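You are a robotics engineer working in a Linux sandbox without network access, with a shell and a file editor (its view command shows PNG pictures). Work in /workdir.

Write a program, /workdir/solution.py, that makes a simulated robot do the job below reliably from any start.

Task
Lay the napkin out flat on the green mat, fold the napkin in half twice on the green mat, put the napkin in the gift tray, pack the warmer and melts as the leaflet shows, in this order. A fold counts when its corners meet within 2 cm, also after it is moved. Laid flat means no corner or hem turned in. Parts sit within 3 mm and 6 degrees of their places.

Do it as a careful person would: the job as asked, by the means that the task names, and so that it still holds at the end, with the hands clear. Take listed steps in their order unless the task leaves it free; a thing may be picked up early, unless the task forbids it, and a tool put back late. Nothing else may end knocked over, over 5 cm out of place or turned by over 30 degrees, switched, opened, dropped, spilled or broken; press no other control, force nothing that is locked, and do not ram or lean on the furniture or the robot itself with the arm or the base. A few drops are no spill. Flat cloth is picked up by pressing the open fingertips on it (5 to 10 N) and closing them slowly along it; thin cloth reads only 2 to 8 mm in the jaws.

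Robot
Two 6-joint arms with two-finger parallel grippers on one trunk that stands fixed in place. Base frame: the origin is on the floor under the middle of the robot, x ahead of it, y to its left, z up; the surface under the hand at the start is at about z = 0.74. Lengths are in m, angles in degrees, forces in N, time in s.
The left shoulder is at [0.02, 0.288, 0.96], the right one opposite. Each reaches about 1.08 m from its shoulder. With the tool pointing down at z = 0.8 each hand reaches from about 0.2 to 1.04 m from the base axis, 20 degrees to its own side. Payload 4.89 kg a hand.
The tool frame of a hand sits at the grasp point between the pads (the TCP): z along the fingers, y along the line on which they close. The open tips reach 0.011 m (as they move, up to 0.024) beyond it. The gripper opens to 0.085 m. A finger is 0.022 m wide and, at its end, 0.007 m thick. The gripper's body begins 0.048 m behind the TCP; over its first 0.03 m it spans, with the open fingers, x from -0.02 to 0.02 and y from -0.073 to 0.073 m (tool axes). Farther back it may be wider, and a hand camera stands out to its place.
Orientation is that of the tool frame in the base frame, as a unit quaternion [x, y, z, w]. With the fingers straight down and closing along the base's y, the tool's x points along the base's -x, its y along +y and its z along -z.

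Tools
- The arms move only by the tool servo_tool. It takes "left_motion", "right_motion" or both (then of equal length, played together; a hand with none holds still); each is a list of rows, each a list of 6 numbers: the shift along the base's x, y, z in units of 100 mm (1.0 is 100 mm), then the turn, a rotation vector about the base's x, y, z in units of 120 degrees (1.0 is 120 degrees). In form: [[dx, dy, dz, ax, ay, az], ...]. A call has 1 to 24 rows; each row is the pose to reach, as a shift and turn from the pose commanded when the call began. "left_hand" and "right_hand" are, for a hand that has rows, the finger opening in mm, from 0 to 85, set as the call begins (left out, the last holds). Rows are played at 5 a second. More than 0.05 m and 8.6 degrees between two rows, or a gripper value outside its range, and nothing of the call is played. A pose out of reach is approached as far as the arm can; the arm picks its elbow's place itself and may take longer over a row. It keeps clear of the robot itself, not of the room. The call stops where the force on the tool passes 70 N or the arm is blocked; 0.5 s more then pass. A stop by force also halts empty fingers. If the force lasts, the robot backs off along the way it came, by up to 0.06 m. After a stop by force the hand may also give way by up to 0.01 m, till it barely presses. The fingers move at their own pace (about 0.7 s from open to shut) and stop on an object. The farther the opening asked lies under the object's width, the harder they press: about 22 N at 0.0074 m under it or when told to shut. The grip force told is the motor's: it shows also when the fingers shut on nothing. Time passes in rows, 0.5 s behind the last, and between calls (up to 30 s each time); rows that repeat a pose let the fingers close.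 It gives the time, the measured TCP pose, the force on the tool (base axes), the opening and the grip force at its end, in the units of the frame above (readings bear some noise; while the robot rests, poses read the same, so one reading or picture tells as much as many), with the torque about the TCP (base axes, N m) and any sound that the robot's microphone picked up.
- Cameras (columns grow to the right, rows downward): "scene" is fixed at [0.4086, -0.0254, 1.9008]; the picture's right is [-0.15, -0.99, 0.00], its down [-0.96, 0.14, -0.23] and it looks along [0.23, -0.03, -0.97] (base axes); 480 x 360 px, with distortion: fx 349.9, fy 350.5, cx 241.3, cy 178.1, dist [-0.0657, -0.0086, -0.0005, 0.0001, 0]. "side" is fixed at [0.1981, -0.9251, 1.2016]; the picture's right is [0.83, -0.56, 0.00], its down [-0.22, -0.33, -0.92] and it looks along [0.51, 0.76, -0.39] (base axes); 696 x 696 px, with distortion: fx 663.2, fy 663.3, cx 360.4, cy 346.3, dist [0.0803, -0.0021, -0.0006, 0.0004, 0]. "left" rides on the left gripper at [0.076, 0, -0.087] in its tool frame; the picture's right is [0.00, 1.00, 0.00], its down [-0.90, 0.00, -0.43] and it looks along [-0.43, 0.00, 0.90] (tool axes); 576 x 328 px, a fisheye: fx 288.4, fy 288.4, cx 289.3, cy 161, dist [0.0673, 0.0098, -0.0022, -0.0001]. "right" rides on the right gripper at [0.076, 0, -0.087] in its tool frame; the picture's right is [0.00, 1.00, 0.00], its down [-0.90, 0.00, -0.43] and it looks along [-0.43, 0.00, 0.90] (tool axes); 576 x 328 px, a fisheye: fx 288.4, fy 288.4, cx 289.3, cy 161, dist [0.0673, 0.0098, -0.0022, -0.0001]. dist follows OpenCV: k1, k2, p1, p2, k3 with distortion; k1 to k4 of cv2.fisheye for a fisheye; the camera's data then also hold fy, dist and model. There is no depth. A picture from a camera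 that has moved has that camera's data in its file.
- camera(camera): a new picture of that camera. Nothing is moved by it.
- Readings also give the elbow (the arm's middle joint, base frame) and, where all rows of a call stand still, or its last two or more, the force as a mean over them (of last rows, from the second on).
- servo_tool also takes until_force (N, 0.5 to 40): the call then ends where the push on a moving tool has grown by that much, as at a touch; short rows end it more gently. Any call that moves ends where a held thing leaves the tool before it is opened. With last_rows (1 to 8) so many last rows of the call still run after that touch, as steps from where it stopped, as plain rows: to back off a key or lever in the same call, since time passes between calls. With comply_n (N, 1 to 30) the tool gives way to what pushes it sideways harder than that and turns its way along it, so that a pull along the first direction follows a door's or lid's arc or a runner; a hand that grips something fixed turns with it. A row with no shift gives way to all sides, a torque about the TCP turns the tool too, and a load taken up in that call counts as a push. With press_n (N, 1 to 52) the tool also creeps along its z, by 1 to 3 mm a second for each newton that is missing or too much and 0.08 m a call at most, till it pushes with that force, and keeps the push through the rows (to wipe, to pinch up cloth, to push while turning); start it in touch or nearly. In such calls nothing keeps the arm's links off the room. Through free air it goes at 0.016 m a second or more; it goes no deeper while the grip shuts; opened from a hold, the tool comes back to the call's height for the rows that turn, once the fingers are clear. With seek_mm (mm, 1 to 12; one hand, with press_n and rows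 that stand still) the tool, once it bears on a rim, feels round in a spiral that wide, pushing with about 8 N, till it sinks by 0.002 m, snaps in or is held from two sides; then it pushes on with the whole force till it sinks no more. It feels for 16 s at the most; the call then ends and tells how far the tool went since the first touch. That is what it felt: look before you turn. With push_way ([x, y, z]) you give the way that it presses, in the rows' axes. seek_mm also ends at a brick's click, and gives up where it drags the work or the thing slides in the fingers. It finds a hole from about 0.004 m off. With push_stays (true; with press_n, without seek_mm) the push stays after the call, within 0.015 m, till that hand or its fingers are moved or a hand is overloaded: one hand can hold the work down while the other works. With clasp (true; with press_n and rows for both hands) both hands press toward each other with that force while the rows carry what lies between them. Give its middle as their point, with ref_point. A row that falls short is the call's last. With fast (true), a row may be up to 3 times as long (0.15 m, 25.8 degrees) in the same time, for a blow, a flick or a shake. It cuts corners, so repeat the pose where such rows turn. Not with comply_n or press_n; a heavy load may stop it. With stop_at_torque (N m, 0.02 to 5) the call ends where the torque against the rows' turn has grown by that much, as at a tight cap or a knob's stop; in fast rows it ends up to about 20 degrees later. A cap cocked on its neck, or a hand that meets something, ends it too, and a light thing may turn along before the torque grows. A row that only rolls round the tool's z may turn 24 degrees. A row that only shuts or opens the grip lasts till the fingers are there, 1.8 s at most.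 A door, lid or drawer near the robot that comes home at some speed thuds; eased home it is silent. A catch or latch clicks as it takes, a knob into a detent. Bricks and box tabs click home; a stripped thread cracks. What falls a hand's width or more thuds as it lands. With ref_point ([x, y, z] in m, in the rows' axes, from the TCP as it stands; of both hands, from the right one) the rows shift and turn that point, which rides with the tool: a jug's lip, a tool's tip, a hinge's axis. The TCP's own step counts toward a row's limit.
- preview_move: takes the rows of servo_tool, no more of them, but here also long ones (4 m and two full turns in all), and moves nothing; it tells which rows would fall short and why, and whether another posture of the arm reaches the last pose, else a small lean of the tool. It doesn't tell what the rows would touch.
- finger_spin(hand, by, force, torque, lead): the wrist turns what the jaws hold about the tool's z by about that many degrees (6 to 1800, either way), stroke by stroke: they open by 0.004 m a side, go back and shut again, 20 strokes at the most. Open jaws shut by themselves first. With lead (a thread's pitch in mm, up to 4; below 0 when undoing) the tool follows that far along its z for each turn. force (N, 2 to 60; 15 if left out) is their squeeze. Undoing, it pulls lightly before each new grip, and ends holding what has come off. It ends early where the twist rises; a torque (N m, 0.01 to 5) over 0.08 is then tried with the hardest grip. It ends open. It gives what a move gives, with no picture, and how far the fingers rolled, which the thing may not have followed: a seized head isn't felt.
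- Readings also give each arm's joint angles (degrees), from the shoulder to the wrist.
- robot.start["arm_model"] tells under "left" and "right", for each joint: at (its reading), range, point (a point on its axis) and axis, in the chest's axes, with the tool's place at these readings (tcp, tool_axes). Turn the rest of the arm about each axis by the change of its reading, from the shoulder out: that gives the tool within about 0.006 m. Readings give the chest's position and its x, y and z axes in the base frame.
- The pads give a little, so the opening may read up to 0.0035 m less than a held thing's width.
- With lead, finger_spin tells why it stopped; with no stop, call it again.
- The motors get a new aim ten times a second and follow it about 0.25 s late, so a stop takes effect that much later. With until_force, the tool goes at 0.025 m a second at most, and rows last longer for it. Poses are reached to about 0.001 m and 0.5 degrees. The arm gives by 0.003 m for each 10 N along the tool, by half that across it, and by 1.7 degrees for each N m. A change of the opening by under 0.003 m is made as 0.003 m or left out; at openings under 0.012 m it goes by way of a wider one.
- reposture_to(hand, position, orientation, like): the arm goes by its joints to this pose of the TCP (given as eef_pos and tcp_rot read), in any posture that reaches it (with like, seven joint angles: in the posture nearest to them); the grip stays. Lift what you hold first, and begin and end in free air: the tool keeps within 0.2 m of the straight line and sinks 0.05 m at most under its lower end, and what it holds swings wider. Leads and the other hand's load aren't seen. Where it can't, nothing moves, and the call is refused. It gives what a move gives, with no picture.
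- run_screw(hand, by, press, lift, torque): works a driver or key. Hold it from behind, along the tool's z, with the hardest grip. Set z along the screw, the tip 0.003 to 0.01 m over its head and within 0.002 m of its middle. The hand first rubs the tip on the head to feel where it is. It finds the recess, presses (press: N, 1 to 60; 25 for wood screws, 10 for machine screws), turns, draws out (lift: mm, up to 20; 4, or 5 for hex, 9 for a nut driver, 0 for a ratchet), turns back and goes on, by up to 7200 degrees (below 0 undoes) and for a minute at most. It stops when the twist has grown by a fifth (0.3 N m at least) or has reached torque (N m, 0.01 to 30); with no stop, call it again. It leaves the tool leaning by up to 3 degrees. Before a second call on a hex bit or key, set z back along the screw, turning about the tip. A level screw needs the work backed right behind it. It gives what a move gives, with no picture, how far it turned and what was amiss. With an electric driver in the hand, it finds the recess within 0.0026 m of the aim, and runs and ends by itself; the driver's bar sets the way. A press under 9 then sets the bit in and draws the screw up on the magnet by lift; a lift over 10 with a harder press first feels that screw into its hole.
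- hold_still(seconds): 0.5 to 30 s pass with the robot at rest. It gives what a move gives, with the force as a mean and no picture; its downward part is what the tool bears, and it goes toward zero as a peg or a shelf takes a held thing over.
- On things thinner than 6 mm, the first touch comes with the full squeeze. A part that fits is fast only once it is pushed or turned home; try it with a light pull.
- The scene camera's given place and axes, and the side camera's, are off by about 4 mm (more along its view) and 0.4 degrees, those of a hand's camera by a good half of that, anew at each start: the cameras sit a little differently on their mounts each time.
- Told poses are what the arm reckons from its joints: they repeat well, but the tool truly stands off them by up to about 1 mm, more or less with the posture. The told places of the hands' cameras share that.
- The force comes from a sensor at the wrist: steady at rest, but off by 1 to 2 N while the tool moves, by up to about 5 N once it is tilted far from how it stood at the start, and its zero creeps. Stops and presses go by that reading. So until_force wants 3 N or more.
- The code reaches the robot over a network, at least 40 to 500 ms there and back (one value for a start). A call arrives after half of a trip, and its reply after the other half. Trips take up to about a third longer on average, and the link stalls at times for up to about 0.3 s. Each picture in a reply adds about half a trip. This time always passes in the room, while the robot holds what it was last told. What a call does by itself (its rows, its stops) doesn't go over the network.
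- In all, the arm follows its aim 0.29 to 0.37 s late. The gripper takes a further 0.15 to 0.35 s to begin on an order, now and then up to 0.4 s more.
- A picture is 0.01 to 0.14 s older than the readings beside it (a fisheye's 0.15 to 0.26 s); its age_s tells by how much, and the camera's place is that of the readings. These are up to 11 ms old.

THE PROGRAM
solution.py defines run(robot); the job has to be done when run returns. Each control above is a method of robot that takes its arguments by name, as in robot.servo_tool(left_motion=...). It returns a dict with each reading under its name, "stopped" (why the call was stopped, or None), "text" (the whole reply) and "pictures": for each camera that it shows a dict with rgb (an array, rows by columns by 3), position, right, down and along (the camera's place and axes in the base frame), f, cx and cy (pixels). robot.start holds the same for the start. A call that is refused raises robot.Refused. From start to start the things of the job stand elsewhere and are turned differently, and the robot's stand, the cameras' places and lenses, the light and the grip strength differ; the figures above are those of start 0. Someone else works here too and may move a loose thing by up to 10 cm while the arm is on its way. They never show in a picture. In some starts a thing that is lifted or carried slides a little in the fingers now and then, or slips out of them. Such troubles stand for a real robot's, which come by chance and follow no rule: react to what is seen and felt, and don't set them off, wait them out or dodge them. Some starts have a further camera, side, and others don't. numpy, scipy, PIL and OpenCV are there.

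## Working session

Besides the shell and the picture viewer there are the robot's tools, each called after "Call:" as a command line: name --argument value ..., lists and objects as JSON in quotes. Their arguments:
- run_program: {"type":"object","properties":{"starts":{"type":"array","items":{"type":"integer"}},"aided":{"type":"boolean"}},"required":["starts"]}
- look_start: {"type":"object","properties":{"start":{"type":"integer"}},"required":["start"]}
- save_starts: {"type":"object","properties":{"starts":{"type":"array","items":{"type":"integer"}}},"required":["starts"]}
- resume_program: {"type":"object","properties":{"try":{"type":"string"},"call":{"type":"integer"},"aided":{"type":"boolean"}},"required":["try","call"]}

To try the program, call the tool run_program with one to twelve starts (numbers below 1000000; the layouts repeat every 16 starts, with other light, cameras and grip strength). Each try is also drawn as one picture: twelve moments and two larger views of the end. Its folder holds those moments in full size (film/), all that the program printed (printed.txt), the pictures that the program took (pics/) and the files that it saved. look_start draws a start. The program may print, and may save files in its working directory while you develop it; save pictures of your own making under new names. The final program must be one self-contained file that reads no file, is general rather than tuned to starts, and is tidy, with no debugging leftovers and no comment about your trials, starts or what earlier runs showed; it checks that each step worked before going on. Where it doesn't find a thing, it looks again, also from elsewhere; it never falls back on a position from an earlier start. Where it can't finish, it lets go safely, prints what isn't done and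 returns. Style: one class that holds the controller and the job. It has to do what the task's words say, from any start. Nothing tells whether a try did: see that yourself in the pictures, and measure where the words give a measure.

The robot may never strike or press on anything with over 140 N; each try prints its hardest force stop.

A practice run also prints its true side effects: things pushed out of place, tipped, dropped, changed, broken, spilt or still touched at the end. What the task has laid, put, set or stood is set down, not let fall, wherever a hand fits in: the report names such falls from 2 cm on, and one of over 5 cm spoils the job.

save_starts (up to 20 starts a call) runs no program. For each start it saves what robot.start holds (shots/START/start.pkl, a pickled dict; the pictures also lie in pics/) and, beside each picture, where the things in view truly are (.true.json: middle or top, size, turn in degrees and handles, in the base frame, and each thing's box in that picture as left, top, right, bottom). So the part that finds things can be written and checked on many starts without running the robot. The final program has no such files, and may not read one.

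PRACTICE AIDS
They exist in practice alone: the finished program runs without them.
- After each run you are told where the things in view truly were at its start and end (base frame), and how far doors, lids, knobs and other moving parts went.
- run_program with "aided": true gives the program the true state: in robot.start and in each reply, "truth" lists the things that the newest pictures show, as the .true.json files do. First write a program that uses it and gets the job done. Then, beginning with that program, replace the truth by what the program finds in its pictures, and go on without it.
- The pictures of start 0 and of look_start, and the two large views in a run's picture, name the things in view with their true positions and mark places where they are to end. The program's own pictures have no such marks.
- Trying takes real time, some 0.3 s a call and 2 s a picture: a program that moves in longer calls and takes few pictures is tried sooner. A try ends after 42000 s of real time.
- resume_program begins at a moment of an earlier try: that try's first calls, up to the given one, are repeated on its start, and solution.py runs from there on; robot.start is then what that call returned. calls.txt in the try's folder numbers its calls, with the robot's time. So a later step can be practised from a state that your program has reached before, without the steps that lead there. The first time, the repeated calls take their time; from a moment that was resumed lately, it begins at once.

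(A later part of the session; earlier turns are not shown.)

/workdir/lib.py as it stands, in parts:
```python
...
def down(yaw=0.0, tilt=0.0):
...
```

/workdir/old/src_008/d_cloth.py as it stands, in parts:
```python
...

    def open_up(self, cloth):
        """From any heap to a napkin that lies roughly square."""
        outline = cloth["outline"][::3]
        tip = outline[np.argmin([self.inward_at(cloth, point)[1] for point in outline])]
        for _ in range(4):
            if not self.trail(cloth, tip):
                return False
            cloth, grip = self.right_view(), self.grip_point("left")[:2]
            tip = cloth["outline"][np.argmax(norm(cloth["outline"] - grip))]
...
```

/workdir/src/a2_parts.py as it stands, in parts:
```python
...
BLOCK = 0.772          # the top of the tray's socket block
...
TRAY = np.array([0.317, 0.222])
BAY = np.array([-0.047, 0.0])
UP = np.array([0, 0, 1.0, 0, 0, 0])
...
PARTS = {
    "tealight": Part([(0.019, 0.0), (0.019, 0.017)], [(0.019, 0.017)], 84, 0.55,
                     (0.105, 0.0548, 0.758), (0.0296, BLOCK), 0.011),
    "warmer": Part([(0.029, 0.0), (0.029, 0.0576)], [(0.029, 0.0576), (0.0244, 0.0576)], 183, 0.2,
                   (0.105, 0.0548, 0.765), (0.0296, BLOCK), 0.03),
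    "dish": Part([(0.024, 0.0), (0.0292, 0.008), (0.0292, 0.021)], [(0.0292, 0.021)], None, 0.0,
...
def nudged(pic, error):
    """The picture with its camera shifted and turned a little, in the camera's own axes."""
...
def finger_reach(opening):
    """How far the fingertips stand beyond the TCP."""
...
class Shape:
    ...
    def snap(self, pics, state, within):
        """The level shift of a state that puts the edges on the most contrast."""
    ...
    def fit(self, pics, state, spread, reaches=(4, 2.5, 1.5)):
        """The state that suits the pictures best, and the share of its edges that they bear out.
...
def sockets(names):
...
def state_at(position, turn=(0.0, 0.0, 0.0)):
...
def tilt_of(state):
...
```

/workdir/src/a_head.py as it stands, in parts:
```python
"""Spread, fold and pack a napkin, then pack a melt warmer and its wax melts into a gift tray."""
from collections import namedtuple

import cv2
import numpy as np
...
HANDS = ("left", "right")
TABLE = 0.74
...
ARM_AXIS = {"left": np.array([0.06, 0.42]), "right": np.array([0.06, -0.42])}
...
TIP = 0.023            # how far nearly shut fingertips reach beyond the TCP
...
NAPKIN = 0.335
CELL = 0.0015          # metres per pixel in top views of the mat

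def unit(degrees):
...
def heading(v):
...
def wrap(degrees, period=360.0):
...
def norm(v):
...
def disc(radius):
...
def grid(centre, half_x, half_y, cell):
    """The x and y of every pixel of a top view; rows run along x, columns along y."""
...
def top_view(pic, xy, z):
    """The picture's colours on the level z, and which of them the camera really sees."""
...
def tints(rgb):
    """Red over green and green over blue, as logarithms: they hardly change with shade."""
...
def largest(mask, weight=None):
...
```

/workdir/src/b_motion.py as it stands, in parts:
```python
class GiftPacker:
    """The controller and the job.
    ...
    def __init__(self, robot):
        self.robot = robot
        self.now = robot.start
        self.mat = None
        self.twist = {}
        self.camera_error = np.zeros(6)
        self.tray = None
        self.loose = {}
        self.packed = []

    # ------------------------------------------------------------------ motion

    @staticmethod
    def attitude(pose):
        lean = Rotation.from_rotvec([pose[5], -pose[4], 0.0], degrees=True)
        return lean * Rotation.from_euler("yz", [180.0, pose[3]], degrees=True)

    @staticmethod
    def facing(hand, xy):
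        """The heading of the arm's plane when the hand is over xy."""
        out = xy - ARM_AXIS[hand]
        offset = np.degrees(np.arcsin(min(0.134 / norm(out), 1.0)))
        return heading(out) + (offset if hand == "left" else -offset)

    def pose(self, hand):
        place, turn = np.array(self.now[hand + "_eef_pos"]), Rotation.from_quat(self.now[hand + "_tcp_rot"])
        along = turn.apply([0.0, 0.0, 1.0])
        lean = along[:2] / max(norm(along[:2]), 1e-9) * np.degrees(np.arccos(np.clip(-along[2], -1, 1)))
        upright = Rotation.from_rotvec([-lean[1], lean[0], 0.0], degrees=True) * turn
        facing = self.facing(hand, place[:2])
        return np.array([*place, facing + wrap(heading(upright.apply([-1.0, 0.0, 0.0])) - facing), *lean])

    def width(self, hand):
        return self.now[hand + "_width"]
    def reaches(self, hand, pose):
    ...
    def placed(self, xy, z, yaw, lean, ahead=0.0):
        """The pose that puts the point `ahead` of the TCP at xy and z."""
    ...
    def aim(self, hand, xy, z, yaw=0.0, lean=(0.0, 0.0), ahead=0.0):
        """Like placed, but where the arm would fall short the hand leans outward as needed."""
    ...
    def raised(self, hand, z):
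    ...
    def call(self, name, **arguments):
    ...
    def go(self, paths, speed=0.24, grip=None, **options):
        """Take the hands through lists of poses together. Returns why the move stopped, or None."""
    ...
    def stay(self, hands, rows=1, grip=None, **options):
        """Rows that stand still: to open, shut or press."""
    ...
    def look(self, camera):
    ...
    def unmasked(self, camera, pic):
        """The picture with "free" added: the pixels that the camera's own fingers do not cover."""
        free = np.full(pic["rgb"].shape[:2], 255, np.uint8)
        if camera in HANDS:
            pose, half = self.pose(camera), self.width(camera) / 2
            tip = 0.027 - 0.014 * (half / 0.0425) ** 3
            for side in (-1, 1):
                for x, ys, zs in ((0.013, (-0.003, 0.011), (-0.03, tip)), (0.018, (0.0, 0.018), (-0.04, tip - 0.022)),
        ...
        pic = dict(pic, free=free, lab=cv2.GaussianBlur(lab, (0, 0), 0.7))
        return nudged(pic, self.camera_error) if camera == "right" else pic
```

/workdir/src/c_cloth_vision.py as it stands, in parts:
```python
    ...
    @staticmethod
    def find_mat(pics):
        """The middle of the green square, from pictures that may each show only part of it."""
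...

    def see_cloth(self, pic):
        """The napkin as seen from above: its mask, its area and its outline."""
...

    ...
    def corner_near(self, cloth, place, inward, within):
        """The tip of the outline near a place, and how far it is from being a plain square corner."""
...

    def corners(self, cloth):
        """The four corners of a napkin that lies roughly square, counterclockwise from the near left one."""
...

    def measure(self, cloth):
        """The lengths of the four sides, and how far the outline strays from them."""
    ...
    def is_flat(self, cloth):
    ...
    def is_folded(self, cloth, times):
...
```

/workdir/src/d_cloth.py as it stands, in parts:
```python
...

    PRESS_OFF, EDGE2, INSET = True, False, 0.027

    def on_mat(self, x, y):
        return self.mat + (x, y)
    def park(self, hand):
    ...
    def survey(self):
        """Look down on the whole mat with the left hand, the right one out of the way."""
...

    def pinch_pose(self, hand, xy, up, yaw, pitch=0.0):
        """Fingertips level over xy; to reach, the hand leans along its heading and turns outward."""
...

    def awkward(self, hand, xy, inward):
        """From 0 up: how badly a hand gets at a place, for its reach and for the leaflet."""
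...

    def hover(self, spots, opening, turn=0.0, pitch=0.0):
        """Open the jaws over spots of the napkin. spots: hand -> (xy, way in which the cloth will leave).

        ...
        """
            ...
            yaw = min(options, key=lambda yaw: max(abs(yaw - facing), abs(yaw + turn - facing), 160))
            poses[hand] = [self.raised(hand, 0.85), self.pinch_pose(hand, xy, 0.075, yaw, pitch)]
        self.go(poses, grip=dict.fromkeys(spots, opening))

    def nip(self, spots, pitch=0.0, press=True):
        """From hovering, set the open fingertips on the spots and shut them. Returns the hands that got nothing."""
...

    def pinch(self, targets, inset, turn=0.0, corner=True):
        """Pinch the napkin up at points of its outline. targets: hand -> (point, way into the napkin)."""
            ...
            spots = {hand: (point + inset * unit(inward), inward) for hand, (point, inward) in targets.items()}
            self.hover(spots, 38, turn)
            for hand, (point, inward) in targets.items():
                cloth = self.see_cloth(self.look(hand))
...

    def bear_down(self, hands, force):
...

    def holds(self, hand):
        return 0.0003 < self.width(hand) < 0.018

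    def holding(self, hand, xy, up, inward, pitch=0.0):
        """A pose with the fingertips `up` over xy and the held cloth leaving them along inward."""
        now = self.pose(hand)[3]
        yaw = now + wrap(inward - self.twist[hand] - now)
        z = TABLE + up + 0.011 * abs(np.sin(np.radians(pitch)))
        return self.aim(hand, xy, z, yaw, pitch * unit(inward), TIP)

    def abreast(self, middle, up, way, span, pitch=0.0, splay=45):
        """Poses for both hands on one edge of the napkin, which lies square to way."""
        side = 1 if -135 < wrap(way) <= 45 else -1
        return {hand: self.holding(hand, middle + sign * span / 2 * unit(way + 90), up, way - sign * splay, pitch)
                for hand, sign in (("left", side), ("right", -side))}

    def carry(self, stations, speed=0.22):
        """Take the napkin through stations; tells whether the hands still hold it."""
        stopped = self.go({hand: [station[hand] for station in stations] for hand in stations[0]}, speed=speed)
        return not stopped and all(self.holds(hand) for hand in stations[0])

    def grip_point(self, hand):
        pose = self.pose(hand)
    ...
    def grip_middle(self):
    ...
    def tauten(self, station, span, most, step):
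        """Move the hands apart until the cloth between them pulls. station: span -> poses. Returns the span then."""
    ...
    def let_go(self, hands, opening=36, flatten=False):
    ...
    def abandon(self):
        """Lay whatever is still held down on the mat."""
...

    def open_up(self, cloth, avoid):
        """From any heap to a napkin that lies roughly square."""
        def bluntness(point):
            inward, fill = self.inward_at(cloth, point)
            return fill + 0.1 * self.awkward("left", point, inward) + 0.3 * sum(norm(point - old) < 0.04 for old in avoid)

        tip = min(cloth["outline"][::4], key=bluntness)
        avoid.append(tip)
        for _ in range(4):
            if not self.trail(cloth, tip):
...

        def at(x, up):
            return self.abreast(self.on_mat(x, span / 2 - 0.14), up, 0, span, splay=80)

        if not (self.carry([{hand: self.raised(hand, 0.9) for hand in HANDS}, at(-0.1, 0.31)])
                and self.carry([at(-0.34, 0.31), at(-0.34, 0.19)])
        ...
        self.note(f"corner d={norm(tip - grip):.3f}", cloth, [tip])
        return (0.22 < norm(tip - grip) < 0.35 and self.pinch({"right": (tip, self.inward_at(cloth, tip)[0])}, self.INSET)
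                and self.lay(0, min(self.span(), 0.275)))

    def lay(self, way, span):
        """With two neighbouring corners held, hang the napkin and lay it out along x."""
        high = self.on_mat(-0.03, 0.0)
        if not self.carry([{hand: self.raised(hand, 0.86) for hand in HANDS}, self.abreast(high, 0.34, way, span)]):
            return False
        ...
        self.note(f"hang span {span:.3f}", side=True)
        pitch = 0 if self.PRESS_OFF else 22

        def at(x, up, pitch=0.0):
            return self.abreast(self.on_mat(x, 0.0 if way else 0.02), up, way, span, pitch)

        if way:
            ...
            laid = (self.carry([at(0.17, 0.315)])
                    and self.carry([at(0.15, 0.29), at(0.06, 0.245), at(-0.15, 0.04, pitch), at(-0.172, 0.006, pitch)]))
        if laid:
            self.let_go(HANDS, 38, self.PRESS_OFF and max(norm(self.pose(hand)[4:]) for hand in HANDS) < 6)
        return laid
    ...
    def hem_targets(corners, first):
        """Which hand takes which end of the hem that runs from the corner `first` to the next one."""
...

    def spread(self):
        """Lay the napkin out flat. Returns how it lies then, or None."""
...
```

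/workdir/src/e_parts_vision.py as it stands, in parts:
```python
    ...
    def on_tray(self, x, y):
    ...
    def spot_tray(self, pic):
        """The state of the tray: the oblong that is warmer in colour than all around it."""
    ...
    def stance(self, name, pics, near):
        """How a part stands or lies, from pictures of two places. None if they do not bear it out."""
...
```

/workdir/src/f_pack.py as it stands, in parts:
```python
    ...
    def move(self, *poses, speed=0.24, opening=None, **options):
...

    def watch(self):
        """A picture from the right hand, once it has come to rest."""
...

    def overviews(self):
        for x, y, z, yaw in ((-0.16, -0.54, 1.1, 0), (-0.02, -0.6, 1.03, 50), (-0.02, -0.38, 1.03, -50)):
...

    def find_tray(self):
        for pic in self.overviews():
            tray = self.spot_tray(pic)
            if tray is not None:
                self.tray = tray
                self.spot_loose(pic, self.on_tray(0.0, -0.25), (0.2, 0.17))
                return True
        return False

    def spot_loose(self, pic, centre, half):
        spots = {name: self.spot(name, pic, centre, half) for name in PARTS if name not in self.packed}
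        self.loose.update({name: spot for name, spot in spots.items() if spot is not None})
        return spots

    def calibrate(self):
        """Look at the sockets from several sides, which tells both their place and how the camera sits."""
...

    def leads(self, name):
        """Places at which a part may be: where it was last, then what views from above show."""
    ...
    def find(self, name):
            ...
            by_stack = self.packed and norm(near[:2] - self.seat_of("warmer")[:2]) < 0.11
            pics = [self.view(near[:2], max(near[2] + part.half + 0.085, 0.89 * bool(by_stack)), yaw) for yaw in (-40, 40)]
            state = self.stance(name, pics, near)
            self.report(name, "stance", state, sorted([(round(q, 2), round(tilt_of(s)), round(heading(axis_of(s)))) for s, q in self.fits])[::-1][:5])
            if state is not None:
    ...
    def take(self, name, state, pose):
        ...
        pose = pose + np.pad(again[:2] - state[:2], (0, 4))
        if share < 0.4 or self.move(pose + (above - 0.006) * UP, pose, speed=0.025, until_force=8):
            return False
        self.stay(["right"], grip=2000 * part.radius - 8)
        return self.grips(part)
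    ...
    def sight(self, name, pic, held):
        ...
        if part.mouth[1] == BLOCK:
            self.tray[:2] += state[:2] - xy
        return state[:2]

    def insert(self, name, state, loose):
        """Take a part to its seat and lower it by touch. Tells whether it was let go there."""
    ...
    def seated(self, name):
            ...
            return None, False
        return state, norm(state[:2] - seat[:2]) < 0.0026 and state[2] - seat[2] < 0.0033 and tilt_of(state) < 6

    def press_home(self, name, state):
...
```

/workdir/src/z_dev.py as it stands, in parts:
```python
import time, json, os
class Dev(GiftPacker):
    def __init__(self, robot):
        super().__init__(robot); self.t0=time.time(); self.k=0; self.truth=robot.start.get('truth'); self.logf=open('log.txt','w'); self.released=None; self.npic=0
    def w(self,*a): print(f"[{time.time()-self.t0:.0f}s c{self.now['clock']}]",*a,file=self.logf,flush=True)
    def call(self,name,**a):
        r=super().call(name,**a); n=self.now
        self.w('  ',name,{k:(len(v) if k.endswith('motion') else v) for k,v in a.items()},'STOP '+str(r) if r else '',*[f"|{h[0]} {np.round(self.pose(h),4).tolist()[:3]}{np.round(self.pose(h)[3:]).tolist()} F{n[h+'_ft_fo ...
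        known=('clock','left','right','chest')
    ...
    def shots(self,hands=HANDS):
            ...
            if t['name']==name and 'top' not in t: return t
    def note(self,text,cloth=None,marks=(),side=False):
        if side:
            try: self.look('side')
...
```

```bash
cd /workdir && cp -r src old/src_1440 && python3 - <<'E'
import re
p='src/d_cloth.py'; s=open(p).read()
s=s.replace("""    PRESS_OFF, EDGE2, INSET = True, False, 0.027

""","")
s=s.replace("self.INSET","INSET")
# pinching
s=s.replace(s[s.index("    def pinch_pose("):s.index("    def awkward(")],'''    def fingers(self, hand, xy, up, yaw, lean=(0.0, 0.0), opening=0.0):
        """The pose with the fingertips over xy and their lowest corner `up` above the mat."""
        pose = self.aim(hand, xy, TABLE + up, yaw, lean, finger_reach(opening))
        return pose + np.abs(self.attitude(pose).as_matrix()[2, :2]) @ (0.011, opening / 2 + 0.007) * UP

    def pinch_pose(self, hand, xy, up, yaw):
        """Fingertips level over xy; to reach, the hand leans along its heading and turns outward."""
        out = heading(xy - ARM_AXIS[hand])
        for share in np.linspace(0.0, 1.0, 10):
            way = yaw + share * wrap(out - yaw, 180)
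            for slant in np.arange(0, 14 + 20 * share, 2) * np.sign(unit(way) @ unit(out)):
                pose = self.placed(xy, TABLE + up + 0.011 * abs(np.sin(np.radians(slant))), way, slant * unit(way), TIP)
                if self.reaches(hand, pose + 0.07 * UP):
                    return pose
        return pose

''')
s=s.replace("def hover(self, spots, opening, turn=0.0, pitch=0.0):","def hover(self, spots, turn=0.0):")
s=s.replace("self.pinch_pose(hand, xy, 0.075, yaw, pitch)]\n        self.go(poses, grip=dict.fromkeys(spots, opening))","self.pinch_pose(hand, xy, 0.075, yaw)]\n        return not self.go(poses, grip=dict.fromkeys(spots, 38))")
s=s.replace(s[s.index("    def nip("):s.index("    def pinch(self")],'''    def nip(self, spots):
        """From hovering, press the open fingertips on the spots and shut them. Returns the hands that got nothing."""
        yaws = {hand: self.pose(hand)[3] + wrap(inward - self.pose(hand)[3], 180) for hand, (_, inward) in spots.items()}
        self.go({hand: self.pinch_pose(hand, xy, 0.005, yaws[hand]) for hand, (xy, _) in spots.items()}, speed=0.15)
        self.bear_down(spots, 6)
        self.stay(spots, grip=0, press_n=6)
        for hand, (_, inward) in spots.items():
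            self.twist[hand] = inward - self.pose(hand)[3]
        return self.tighten(spots)

''')
s=s.replace("""            self.hover(spots, 38, turn)
""","""            if not self.hover(spots, turn):
                return False
""")
s=s.replace(s[s.index("    def holds("):s.index("    def carry(")],'''    def holds(self, hand):
        return 0.0003 < self.width(hand) < 0.018 and self.now[hand + "_grasp_force"] > 2

    def tighten(self, hands):
        """Shut jaws again that have stalled short of their full grip. Returns the hands that hold nothing."""
        slack = [hand for hand in hands if self.now[hand + "_grasp_force"] < 15]
        if slack:
            self.stay(slack, grip=0)
        return [hand for hand in hands if not self.holds(hand)]

    def holding(self, hand, xy, up, inward):
        """A pose with the fingertips `up` over xy and the held cloth leaving them along inward."""
        now = self.pose(hand)[3]
        return self.aim(hand, xy, TABLE + up, now + wrap(inward - self.twist[hand] - now), ahead=TIP)

    def abreast(self, middle, up, way, span, splay=45):
        """Poses for both hands on one edge of the napkin, which lies square to way."""
        side = 1 if -135 < wrap(way) <= 45 else -1
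        return {hand: self.holding(hand, middle + sign * span / 2 * unit(way + 90), up, way - sign * splay)
                for hand, sign in (("left", side), ("right", -side))}

''')
s=s.replace("""        if not self.carry([{hand: self.raised(hand, 0.86) for hand in HANDS}, self.abreast(high, 0.34, way, span)]):""","""        if not self.carry([{hand: self.raised(hand, 0.86) for hand in HANDS}, self.abreast(high, 0.34, way, span)]):""")
s=s.replace("""        pitch = 0 if self.PRESS_OFF else 22

        def at(x, up, pitch=0.0):
            return self.abreast(self.on_mat(x, 0.0 if way else 0.02), up, way, span, pitch)
""","""
        def at(x, up):
            return self.abreast(self.on_mat(x, 0.0 if way else 0.02), up, way, span)
""")
s=s.replace("at(-0.15, 0.04, pitch), at(-0.172, 0.006, pitch)]))","at(-0.15, 0.04), at(-0.172, 0.006)]))")
s=s.replace("self.let_go(HANDS, 38, self.PRESS_OFF and max(norm(self.pose(hand)[4:]) for hand in HANDS) < 6)","self.let_go(HANDS, 38, flatten=max(norm(self.pose(hand)[4:]) for hand in HANDS) < 6)")
s=s[:s.index("    def spread(self):")]+'''    def spread(self, cloth):
        """One step toward a flat napkin: lay it again by its best hem, or open it up from a tip."""
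        corners, (sides, _) = self.corners(cloth), self.measure(cloth)

        def doubt(first):
            targets = self.hem_targets(corners, first).items()
            return (min(corners[first]["flaw"], 2) + min(corners[(first + 1) % 4]["flaw"], 2)
                    + abs(sides[first] - NAPKIN) / 0.02 + 0.7 * self.hems_tried.count(first) + 0.3 * (first > 0)
                    + sum(self.awkward(hand, point + 0.03 * unit(inward), inward) for hand, (point, inward) in targets))

        first = min(range(4), key=doubt)
        if cloth["area"] > 0.062 and sides[first] > 0.24 and len(self.hems_tried) < (5 if cloth["area"] > 0.09 else 3):
            self.hems_tried.append(first)
            self.w("hem", first, [round(doubt(k), 1) for k in range(4)])
            return (self.pinch(self.hem_targets(corners, first), INSET, 90 * (first % 2))
                    and self.lay(180 * (first in (1, 2)), min(self.span(), 0.29)))
        self.hems_tried = []
        return self.open_up(cloth)

    # ------------------------------------------------------------------ folding and stowing the napkin

    def drape(self, cloth):
        """The first fold: pinch both ends of the middle line, let the halves hang together and draw them down."""
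        corners = self.corners(cloth)
        hems = {"left": corners[2:], "right": corners[:2]}

        def spots():
            far, near = (np.mean([corner["tip"] for corner in hems[hand]], 0) + (0.0, 0.0015) for hand in HANDS)
            line = heading(near - far)
            return {"left": (far + 0.02 * unit(line), line), "right": (near - 0.02 * unit(line), line + 180)}

        if not self.hover(spots()):
            return False
        for hand in HANDS:
            seen = self.see_cloth(self.look(hand))
            hems[hand] = [seen and self.corner_near(seen, corner["tip"], corner["inward"], 0.025) for corner in hems[hand]]
            if not all(hems[hand]):
                return False
        self.note("tips " + str([np.round((k["tip"] - self.mat) * 1000).astype(int).tolist() for h in HANDS for k in hems[h]]))
        if self.nip(spots()):
            return False
        start, span = self.grip_middle(), self.span() + 0.004
        goal = self.on_mat(-0.025, np.interp(self.mat[1], [0.15, 0.25], [-0.1, -0.13]))

        def at(origin, left, up, wide=None):
            return self.abreast(origin + (0.0, left), up, -90, wide or span, splay=90)

        if not self.carry([at(start, 0.0, 0.06, self.span()), at(start, 0.0, 0.19), at(goal, 0.215, 0.19)], 0.15):
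            return False
        span = self.tauten(lambda wide: at(goal, 0.215, 0.19, wide), span, span + 0.016, 0.004)
        self.note(f"hang {span}", side=True)
        if span is None or not self.carry([at(goal, 0.205, 0.16), at(goal, 0.135, 0.135), at(goal, 0.09, 0.1),
                                           at(goal, 0.0, 0.011)], 0.14):
            return False
        self.stay(HANDS, grip=24)
        self.carry([at(goal, -0.04, 0.009), at(goal, -0.045, 0.09)], 0.12)
        return True

    def side_by_side(self, middle, up, line, span, tilt=0.0, opening=0.0):
        """Poses for both hands on a line from left to right, their jaws closing across it and tilted ahead.

        To reach, a hand first leans along the line.
        """
        poses = {}
        for hand, side, yaw in (("left", -1, line), ("right", 1, line + 180)):
            for pitch in range(0, 12, 2):
                lean = tilt * unit(line + 90) + pitch * unit(yaw)
                poses[hand] = self.fingers(hand, middle + side * span / 2 * unit(line), up, yaw, lean, opening)
                if np.allclose(poses[hand][4:], lean):
                    break
        return poses

    def ends_seen(self, ends, inward):
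        """The left and the right end of an edge again, each from the hand that is over it. None if not there."""
        across = unit(heading(ends[1] - ends[0]))
        found = [self.square_corner(self.see_cloth(self.look(hand)), end, np.array([side * across, unit(inward)]))
                 for hand, end, side in zip(HANDS, ends, (1, -1))]
        self.note("ends " + str([None if f is None else np.round((f - self.mat) * 1000, 1).tolist() for f in [*ends, *found]]))
        return None if any(end is None for end in found) else np.array(found)

    def sweep(self, cloth, deep, tilt):
        """Pin the napkin with one finger of each hand and sweep all layers of its near edge up against that finger.

        Returns where the ends of that edge lay, or None.
        """
        ends, opening = np.array([corner["tip"] for corner in self.corners(cloth)[:2]]), deep + 0.008

        def at(up):
            line = heading(ends[1] - ends[0])
            return self.side_by_side(ends.mean(0) + (deep - opening / 2) * unit(line + 90), up, line,
                                     max(norm(ends[1] - ends[0]) - 0.035, 0.126), tilt, opening)

        if self.go({hand: [self.raised(hand, 0.86), pose] for hand, pose in at(0.05).items()},
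                   grip=dict.fromkeys(HANDS, 1000 * opening)):
            return None
        ends = self.ends_seen(ends, heading(ends[1] - ends[0]) + 90)
        if ends is None or self.go(at(0.003), 0.15):
            return None
        self.bear_down(HANDS, 5)
        for before, after in zip([opening, *self.STEPS], [*self.STEPS, 0.004]):
            row = [*(5 * (before - after) * unit(heading(ends[1] - ends[0]) + 90)).tolist(), 0.0, 0.0, 0.0, 0.0]
            grip = 1000 * after * (after > 0.01)
            self.call("servo_tool", left_motion=[row], right_motion=[row], left_hand=grip, right_hand=grip, press_n=5)
        empty = self.tighten(HANDS)
        self.note(f"swept {self.width('left')} {self.width('right')}", shot=True)
        return None if empty else ends

    def turn_over(self, cloth):
        """The second fold: carry the near end over to the far one and stroke its hems out."""
        far = np.array([corner["tip"] for corner in self.corners(cloth)[:1:-1]])
        near = self.sweep(cloth, 0.036, 3)
        if near is None:
            return False
        start, span, line = self.grip_middle(), self.span(), heading(near[1] - near[0])
        from_left = (start - near[0]) @ unit(line)

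        def lifted(ahead, up):
            return self.side_by_side(start + ahead * unit(line + 90), up, line, span)

        def landed(ahead, up, opening=0.0, wider=0.0):
            way = heading(far[1] - far[0])
            middle = far[0] + from_left * unit(way) + (ahead - self.BACK) * unit(way + 90)
            return self.side_by_side(middle, up, way, span + wider, 0.0, opening)

        if not self.carry([lifted(0.01, 0.025), lifted(0.04, 0.06), lifted(0.09, 0.1)], 0.16):
            return False
        below = self.see_cloth(self.look("left"))
        self.note("lifted", below)
        if below is not None and (((below["outline"] - near[0]) @ unit(line + 90)) < 0.02).sum() > 40:
            self.carry([lifted(0.04, 0.06), lifted(0.01, 0.025), lifted(0.0, 0.008)], 0.16)
            return False
        for stations in ([lifted(0.15, 0.11), landed(-0.05, 0.075)], None):
            if not self.carry(stations or [landed(-0.018, 0.035)], 0.16):
                return False
            again = self.ends_seen(far, heading(far[1] - far[0]) - 90)
            far = far if again is None else again
        if not self.carry([landed(0.0, 0.008)], 0.1):
            return False
        self.stay(HANDS, grip=40)
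        self.note("opened", shot=True)
        self.carry([landed(ahead, up, 0.04, wider) for ahead, up, wider in self.STROKE], 0.06)
        self.note("stroked", shot=True)
        self.carry([landed(0.046, 0.05, 0.04, 0.016)], 0.1)
        return True

    def stow(self, cloth):
        """Take the folded napkin by its last fold and draw it over the socket block into the tray's bay."""
        ends = self.sweep(cloth, 0.034, 4)
        if ends is None:
            return False
        start, span, line = self.grip_middle(), self.span(), heading(ends[1] - ends[0])
        square = np.degrees(self.tray[5]) - 90

        def lifted(ahead, up, way=line):
            return self.side_by_side(start + (ahead, 0.0), up, way, span)

        def over_bay(ahead, up):
            return self.side_by_side(self.on_tray(BAY + ahead, 0.0), up, square, span)

        if not self.carry([lifted(0.005, 0.025), lifted(0.025, 0.06), lifted(0.07, 0.14, square),
                           lifted(0.08, 0.2, square), over_bay(0.12, 0.2)], 0.16):
            return False
        self.note("hang", side=True, shot=True)
        if not self.carry([over_bay(0.115, 0.17), over_bay(0.06, 0.13), over_bay(-0.01, 0.06), over_bay(-0.06, 0.027)], 0.12):
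            return False
        self.let_go(HANDS)
        return True

    def fetch(self):
        """Find the napkin where it is off the mat and bring it back."""
        self.go({"left": [self.raised("left", 0.9), self.park("left")]})
        for pic in self.overviews():
            xy = grid(self.on_mat(-0.05, -0.35), 0.24, 0.35, CELL)
            depth = ndimage.distance_transform_edt(self.napkin_mask(pic, xy, TABLE + 0.025)) * CELL
            if depth.max() > 0.025:
                break
        else:
            return False
        spot = xy.reshape(-1, 2)[np.argmax(depth)]
        self.move(self.raised("right", 0.95), self.pinch_pose("right", spot, 0.08, 0), opening=0.05)
        self.move(self.pinch_pose("right", spot, 0.0, 0), speed=0.025, until_force=4)
        self.bear_down(["right"], 8)
        self.stay(["right"], grip=0, press_n=8)
        self.tighten(["right"])
        self.abandon()
        return True
'''
s=s.replace("def open_up(self, cloth, avoid):","def open_up(self, cloth):").replace("0.3 * sum(norm(point - old) < 0.04 for old in avoid)","0.3 * sum(norm(point - old) < 0.04 for old in self.tips_tried)").replace("        avoid.append(tip)\n","        self.tips_tried.append(tip)\n")
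open(p,'w').write(s)
E
sed -n '/def abandon/,/# ---/p' src/d_cloth.py
```

```text
    def abandon(self):
        """Lay whatever is still held down on the mat."""
        lifted = [hand for hand in HANDS if self.holds(hand) and self.pose(hand)[2] > TABLE + 0.08]
        others = [hand for hand in HANDS if hand not in lifted]
        if others:
            self.let_go(others)
        if lifted:
            poses = {hand: self.pose(hand) for hand in lifted}
            middle = np.mean([pose[:2] for pose in poses.values()], 0)
            if others:
                self.go({others[0]: [self.raised(others[0], 0.9), self.park(others[0])]})
            self.go({hand: [self.raised(hand, TABLE + 0.4)]
                     + [self.aim(hand, pose[:2] - middle + self.on_mat(x, 0.02), TABLE + up, pose[3])
                        for x, up in ((-0.18, 0.4), (0.08, 0.04))] for hand, pose in poses.items()})
            self.let_go(lifted)

    # ------------------------------------------------------------------ spreading the napkin
```

```bash
cd /workdir && python3 - <<'E'
def sub(p,*pairs):
    s=open(p).read()
    for a,b in pairs:
        assert a in s,(p,a)
        s=s.replace(a,b)
    open(p,'w').write(s)
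sub('src/d_cloth.py',
("            for pitch in range(0, 12, 2):","            for pitch in range(0, 22 if tilt else 1, 2):"),
("        To reach, a hand first leans along the line.","        To keep a tilt, a hand that would fall short leans along the line."),
("@ unit(line + 90)) < 0.02).sum() > 40","@ unit(line + 90)) < 0.045).sum() > 40"),
("""        self.tighten(["right"])
        self.abandon()
""","""        if not self.tighten(["right"]):
            self.move(self.raised("right", 0.9))
        self.abandon()
"""),
("""        self.note("stroked", shot=True)
""","""        if self.IRON:
            self.bear_down(HANDS, 3)
        self.note("stroked", shot=True)
"""),
("""    def fetch(self):""",'''    def is_stowed(self, widest):
        """Whether the napkin lies within the bay as a square that is no wider than widest."""
        bay, turn = self.on_tray(BAY, 0.0), np.degrees(self.tray[5])
        self.go({"left": self.park("left"), "right": self.aim("right", bay - (0.02, 0.0), 0.98)}, grip={"right": 85})
        xy = grid(bay, 0.17, 0.17, CELL)
        mask = largest(self.napkin_mask(self.watch(), xy, TABLE + 0.022))
        if mask.sum() * CELL ** 2 < 0.7 * (NAPKIN / 2) ** 2:
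            self.note("stowed: not seen")
            return False
        sides = np.array(cv2.minAreaRect(xy[mask].astype(np.float32) * 1000)[1]) / 1000
        farthest = np.abs((xy[mask] - bay) @ np.column_stack([unit(turn), unit(turn + 90)])).max()
        self.note(f"stowed {np.round(sides * 1000)} {farthest:.3f}", side=True)
        return sides.max() < widest and farthest < 0.116

    def fetch(self):'''))
sub('src/a_head.py',("CELL = 0.0015 ","INSET = 0.027          # how far from its tip a corner is pinched\nCELL = 0.0015 "))
sub('src/a2_parts.py',("BAY = np.array([-0.047, 0.0])","BAY = -0.047           # from the tray's middle to that of its bay, along x"))
sub('src/b_motion.py',
("        self.camera_error = np.zeros(6)\n","        self.tips_tried = []\n        self.hems_tried = []\n        self.camera_errors = {}\n"),
("""return nudged(pic, self.camera_error) if camera == "right" else pic""","""return nudged(pic, self.camera_errors[camera]) if camera in self.camera_errors else pic"""))
sub('src/c_cloth_vision.py',
("def find_mat(pics):","def spot_mat(pics):"),
("""    def see_cloth(self, pic):""",'''    @staticmethod
    def napkin_mask(pic, xy, z):
        """Where the level z shows the napkin's terracotta, with the stripes between."""
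        rgb, seen = top_view(pic, xy, z)
        rgb = cv2.GaussianBlur(rgb, (0, 0), 0.8)
        red, yellow = tints(rgb)
        strong = seen & (red > 0.4) & (red > 0.75 * yellow) & (rgb[..., 0] > 45)
        return cv2.morphologyEx(strong.astype(np.uint8), cv2.MORPH_CLOSE, disc(5)) > 0

    def see_cloth(self, pic):'''),
("""    def corners(self, cloth):""",'''    @staticmethod
    def square_corner(cloth, tip, ways):
        """Where two edges meet that run along ways from about a tip. None if they are not seen."""
        if cloth is None:
            return None
        for within in (0.025, 0.012):
            local = (cloth["outline"] - tip) @ ways.T
            edges = [local[(np.abs(local[:, 1 - k] - 0.026) < 0.016) & (np.abs(local[:, k]) < within), k] for k in (0, 1)]
            if min(map(len, edges)) < 8:
                return None
            tip = tip + [np.median(edge) for edge in edges] @ ways
        return tip

    def corners(self, cloth):'''))
p='src/f_pack.py'; s=open(p).read()
s=s.replace(s[s.index("    def watch(self)"):s.index("    def overviews(")],'''    def watch(self, hand="right"):
        """A picture from a hand, once it has come to rest."""
        self.stay([hand])
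        return self.look(hand)

    def view(self, xy, z, yaw, hand="right"):
        now, path = self.pose(hand), [self.aim(hand, xy, z, yaw)]
        if norm(now[:2] - xy) > 0.03:
            path = [self.raised(hand, 0.89), self.aim(hand, xy, max(z, 0.89), yaw)] + path
        elif now[2] < z - 0.02:
            path = [self.raised(hand, z - 0.02)] + path
        self.go({hand: path}, grip={hand: 85} if now[2] > z - 0.03 else None)
        return self.watch(hand)

''')
s=s.replace(s[s.index("    def find_tray(self)"):s.index("    def spot_loose(")],'''    def find_tray(self):
        """Find the tray from above, then fix its place from close by."""
        for pic in self.overviews():
            tray = self.spot_tray(pic)
            if tray is not None:
                self.tray = tray
                self.spot_loose(pic, self.on_tray(0.0, -0.25), (0.2, 0.17))
                if self.fit_sockets("right"):
                    return True
        return False

''')
s=s.replace(s[s.index("    def calibrate(self)"):s.index("    def leads(")],'''    def fit_sockets(self, hand):
        """Look at the free sockets. This tells the tray's place and, the first time, how the hand's camera sits."""
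        first = hand not in self.camera_errors
        stands = [(0.03, 0.0, 1.03, 0), (0.1, -0.02, 0.87, -85), (0.085, 0.0, 0.85, 0), (0.1, 0.0, 0.87, 85)]
        pics = [self.view(self.on_tray(x, y), z, yaw, hand) for x, y, z, yaw in (stands if first else [(0.09, 0.0, 0.9, 0)])]
        shape = sockets(name for name in list(PARTS)[1:] if name not in self.packed)
        spread = [0.01, 0.01, 0, 0, 0, 0.05 * (len(shape.rims) > 1)] + first * [0.003, 0.003, 0.003, 0.005, 0.005, 0.005]
        state, share = shape.fit(pics, shape.snap(pics, self.tray, 0.012), spread, (6, 4, 2.5, 1.5))
        self.w("calib", hand, np.round(state * 1000, 1).tolist(), share)
        if share < 0.55:
            return False
        self.tray = state_at(state[:3], state[3:6])
        self.camera_errors.setdefault(hand, state[6:])
        return True

''')
open(p,'w').write(s)
sub(p,
("""        if share < 0.4 or self.move(pose + (above - 0.006) * UP, pose, speed=0.025, until_force=8):
            return False
""","""        if share < 0.4:
            return False
        if self.move(pose + (above - 0.006) * UP, pose, speed=0.025, until_force=8):
            if self.pose("right")[2] - pose[2] > 0.008:
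                return False
            self.move(self.pose("right") + 0.002 * UP)
"""),
("""            pics = [self.view(near[:2], max(near[2] + part.half + 0.085, 0.89 * bool(by_stack)), yaw) for yaw in (-40, 40)]
            state = self.stance(name, pics, near)
""","""            z = max(near[2] + part.half + 0.085, 0.89 * bool(by_stack))
            pics = [self.view(near[:2], z, -40)]
            nearer = self.spot(name, pics[0], near[:2], (0.09, 0.09), near[2])
            if nearer is None:
                continue
            if norm(nearer - near) > 0.02:
                near, pics = nearer, [self.view(nearer[:2], z, -40)]
            pics.append(self.view(near[:2], z, 40))
            state = self.stance(name, pics, near)
"""),
("""            self.tray[:2] += state[:2] - xy
        return state[:2]
""","""            self.tray[:2] += state[:2] - xy
            return state[:2]
        return (state[:2] + xy) / 2
"""),
("""        return state, norm(state[:2] - seat[:2]) < 0.0026 and state[2] - seat[2] < 0.0033 and tilt_of(state) < 6
""","""        off = state[:3] - seat
        sits = norm(off[:2]) < (0.0026 if name == "red melt" else 0.007) and off[2] < 0.0035
        sits = sits and (name == "tealight" or tilt_of(state) < 6)
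        if sits and part.mouth[1] == BLOCK and norm(off[:2]) > 0.002:
            self.tray[:2] += off[:2]
        return state, sits
"""))
open('src/g_job.py','w').write('''
    # ------------------------------------------------------------------ the job

    def find_mat(self):
        pics = [self.unmasked(camera, self.robot.start["pictures"][camera]) for camera in ("scene", "left")]
        for xy in ((0.55, 0.15), (0.7, 0.35), (0.7, 0.0)):
            self.mat = self.spot_mat(pics)
            if self.mat is not None:
                return True
            pics.append(self.view(np.array(xy), 1.15, 0, "left"))
        return False

    def get_bearings(self):
        """Find the mat and the tray, and learn how both hand cameras sit."""
        if not self.find_mat():
            return False
        self.go({"left": self.park("left")})
        if not self.find_tray():
            return False
        self.go({"right": [self.raised("right", 0.95), self.aim("right", self.on_mat(-0.2, -0.62), 1.0)]})
        self.fit_sockets("left")
        return True

    def pack_napkin(self):
        """Spread, fold and stow the napkin. Each look at it decides what comes next."""
        folds = None
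        while self.now["clock"] < NAPKIN_TIME:
            cloth = self.survey()
            if cloth is None:
                folds = None
                if not self.fetch():
                    return False
                continue
            before, folds = folds, 0 if self.is_flat(cloth) else None
            for times in (1, 2):
                if before in (times - 1, times) and self.is_folded(cloth, times):
                    folds = times
            self.describe(cloth, folds)
            if folds is None:
                done = self.spread(cloth)
            elif folds < 2:
                self.hems_tried = []
                done = self.turn_over(cloth) if folds else self.drape(cloth)
            else:
                done = self.find_tray() and self.stow(cloth)
                if done and self.is_stowed(0.2):
                    return True
            if not done:
                self.note("abandon", shot=True)
                self.abandon()
        return False

    def clear_hands(self):
        self.go({hand: [self.raised(hand, 0.9), self.park(hand)] for hand in HANDS})

    def work(self):
        steps = {"finding the mat and the tray": self.get_bearings, "the napkin": self.pack_napkin,
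                 "finding the sockets": self.find_tray}
        steps.update({"the " + name: partial(self.pack, name) for name in PARTS})
        try:
            for name, step in list(steps.items()):
                if not step():
                    break
                del steps[name]
        except self.robot.Refused as refusal:
            print("The robot refused a move:", refusal)
            self.put_down()
        if self.mat is not None:
            self.clear_hands()
        print("Not done: " + ", ".join(steps) if steps else "The gift tray is packed.")

    def put_down(self):
        """Lower whatever a hand still holds until it touches, and let it go."""
        for hand in HANDS:
            if self.now[hand + "_grasp_force"] > 2:
                pose = self.pose(hand)
                self.go({hand: pose + (TABLE + TIP - pose[2]) * UP}, speed=0.025, until_force=5)
                self.stay([hand], grip=min(1000 * self.width(hand) + 12, 85))


def run(robot):
    GiftPacker(robot).work()
''')
sub('src/a_head.py',("from collections import namedtuple\n","from collections import namedtuple\nfrom functools import partial\n"),
("CELL = 0.0015 ","NAPKIN_TIME = 1800.0   # the clock time after which the napkin is given up\nCELL = 0.0015 "))
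sub('src/z_dev.py',
("    def note(self,text,cloth=None,marks=(),side=False):\n","""    def describe(self,cloth,folds):
        corners,(sides,stray)=self.corners(cloth),self.measure(cloth)
        self.note(f"SEEN {folds} "+" ".join("%.1f"%c["flaw"] for c in corners)+f" {np.round(sides*1000).astype(int)} {stray:.3f}",cloth,[c["tip"] for c in corners])
    def note(self,text,cloth=None,marks=(),side=False,shot=False):
        if shot: self.shots()
"""),
("        r=super().call(name,**a); n=self.now\n","        if time.time()-self.t0>self.CAP: raise TimeoutError\n        r=super().call(name,**a); n=self.now\n"),
("class Dev(GiftPacker):\n","""class Dev(GiftPacker):
    CAP=5400; STEPS=[]; BACK=0.037; IRON=True
    STROKE=[(0.016,0.01,0.0),(0.024,0.022,0.004),(0.035,0.02,0.01),(0.042,0.013,0.014),(0.046,0.006,0.016)]
"""))
E
grep -n "BAY\|camera_error\|calibrate\|find_mat" src/[a-g]*.py | cut -c1-140
```

```text
src/a2_parts.py:5:BAY = -0.047           # from the tray's middle to that of its bay, along x
src/b_motion.py:15:        self.camera_errors = {}
src/b_motion.py:135:        return nudged(pic, self.camera_errors[camera]) if camera in self.camera_errors else pic
src/d_cloth.py:426:            return self.side_by_side(self.on_tray(BAY + ahead, 0.0), up, square, span)
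src/d_cloth.py:439:        bay, turn = self.on_tray(BAY, 0.0), np.degrees(self.tray[5])
src/f_pack.py:43:        first = hand not in self.camera_errors
src/f_pack.py:53:        self.camera_errors.setdefault(hand, state[6:])
src/g_job.py:4:    def find_mat(self):
src/g_job.py:15:        if not self.find_mat():
```

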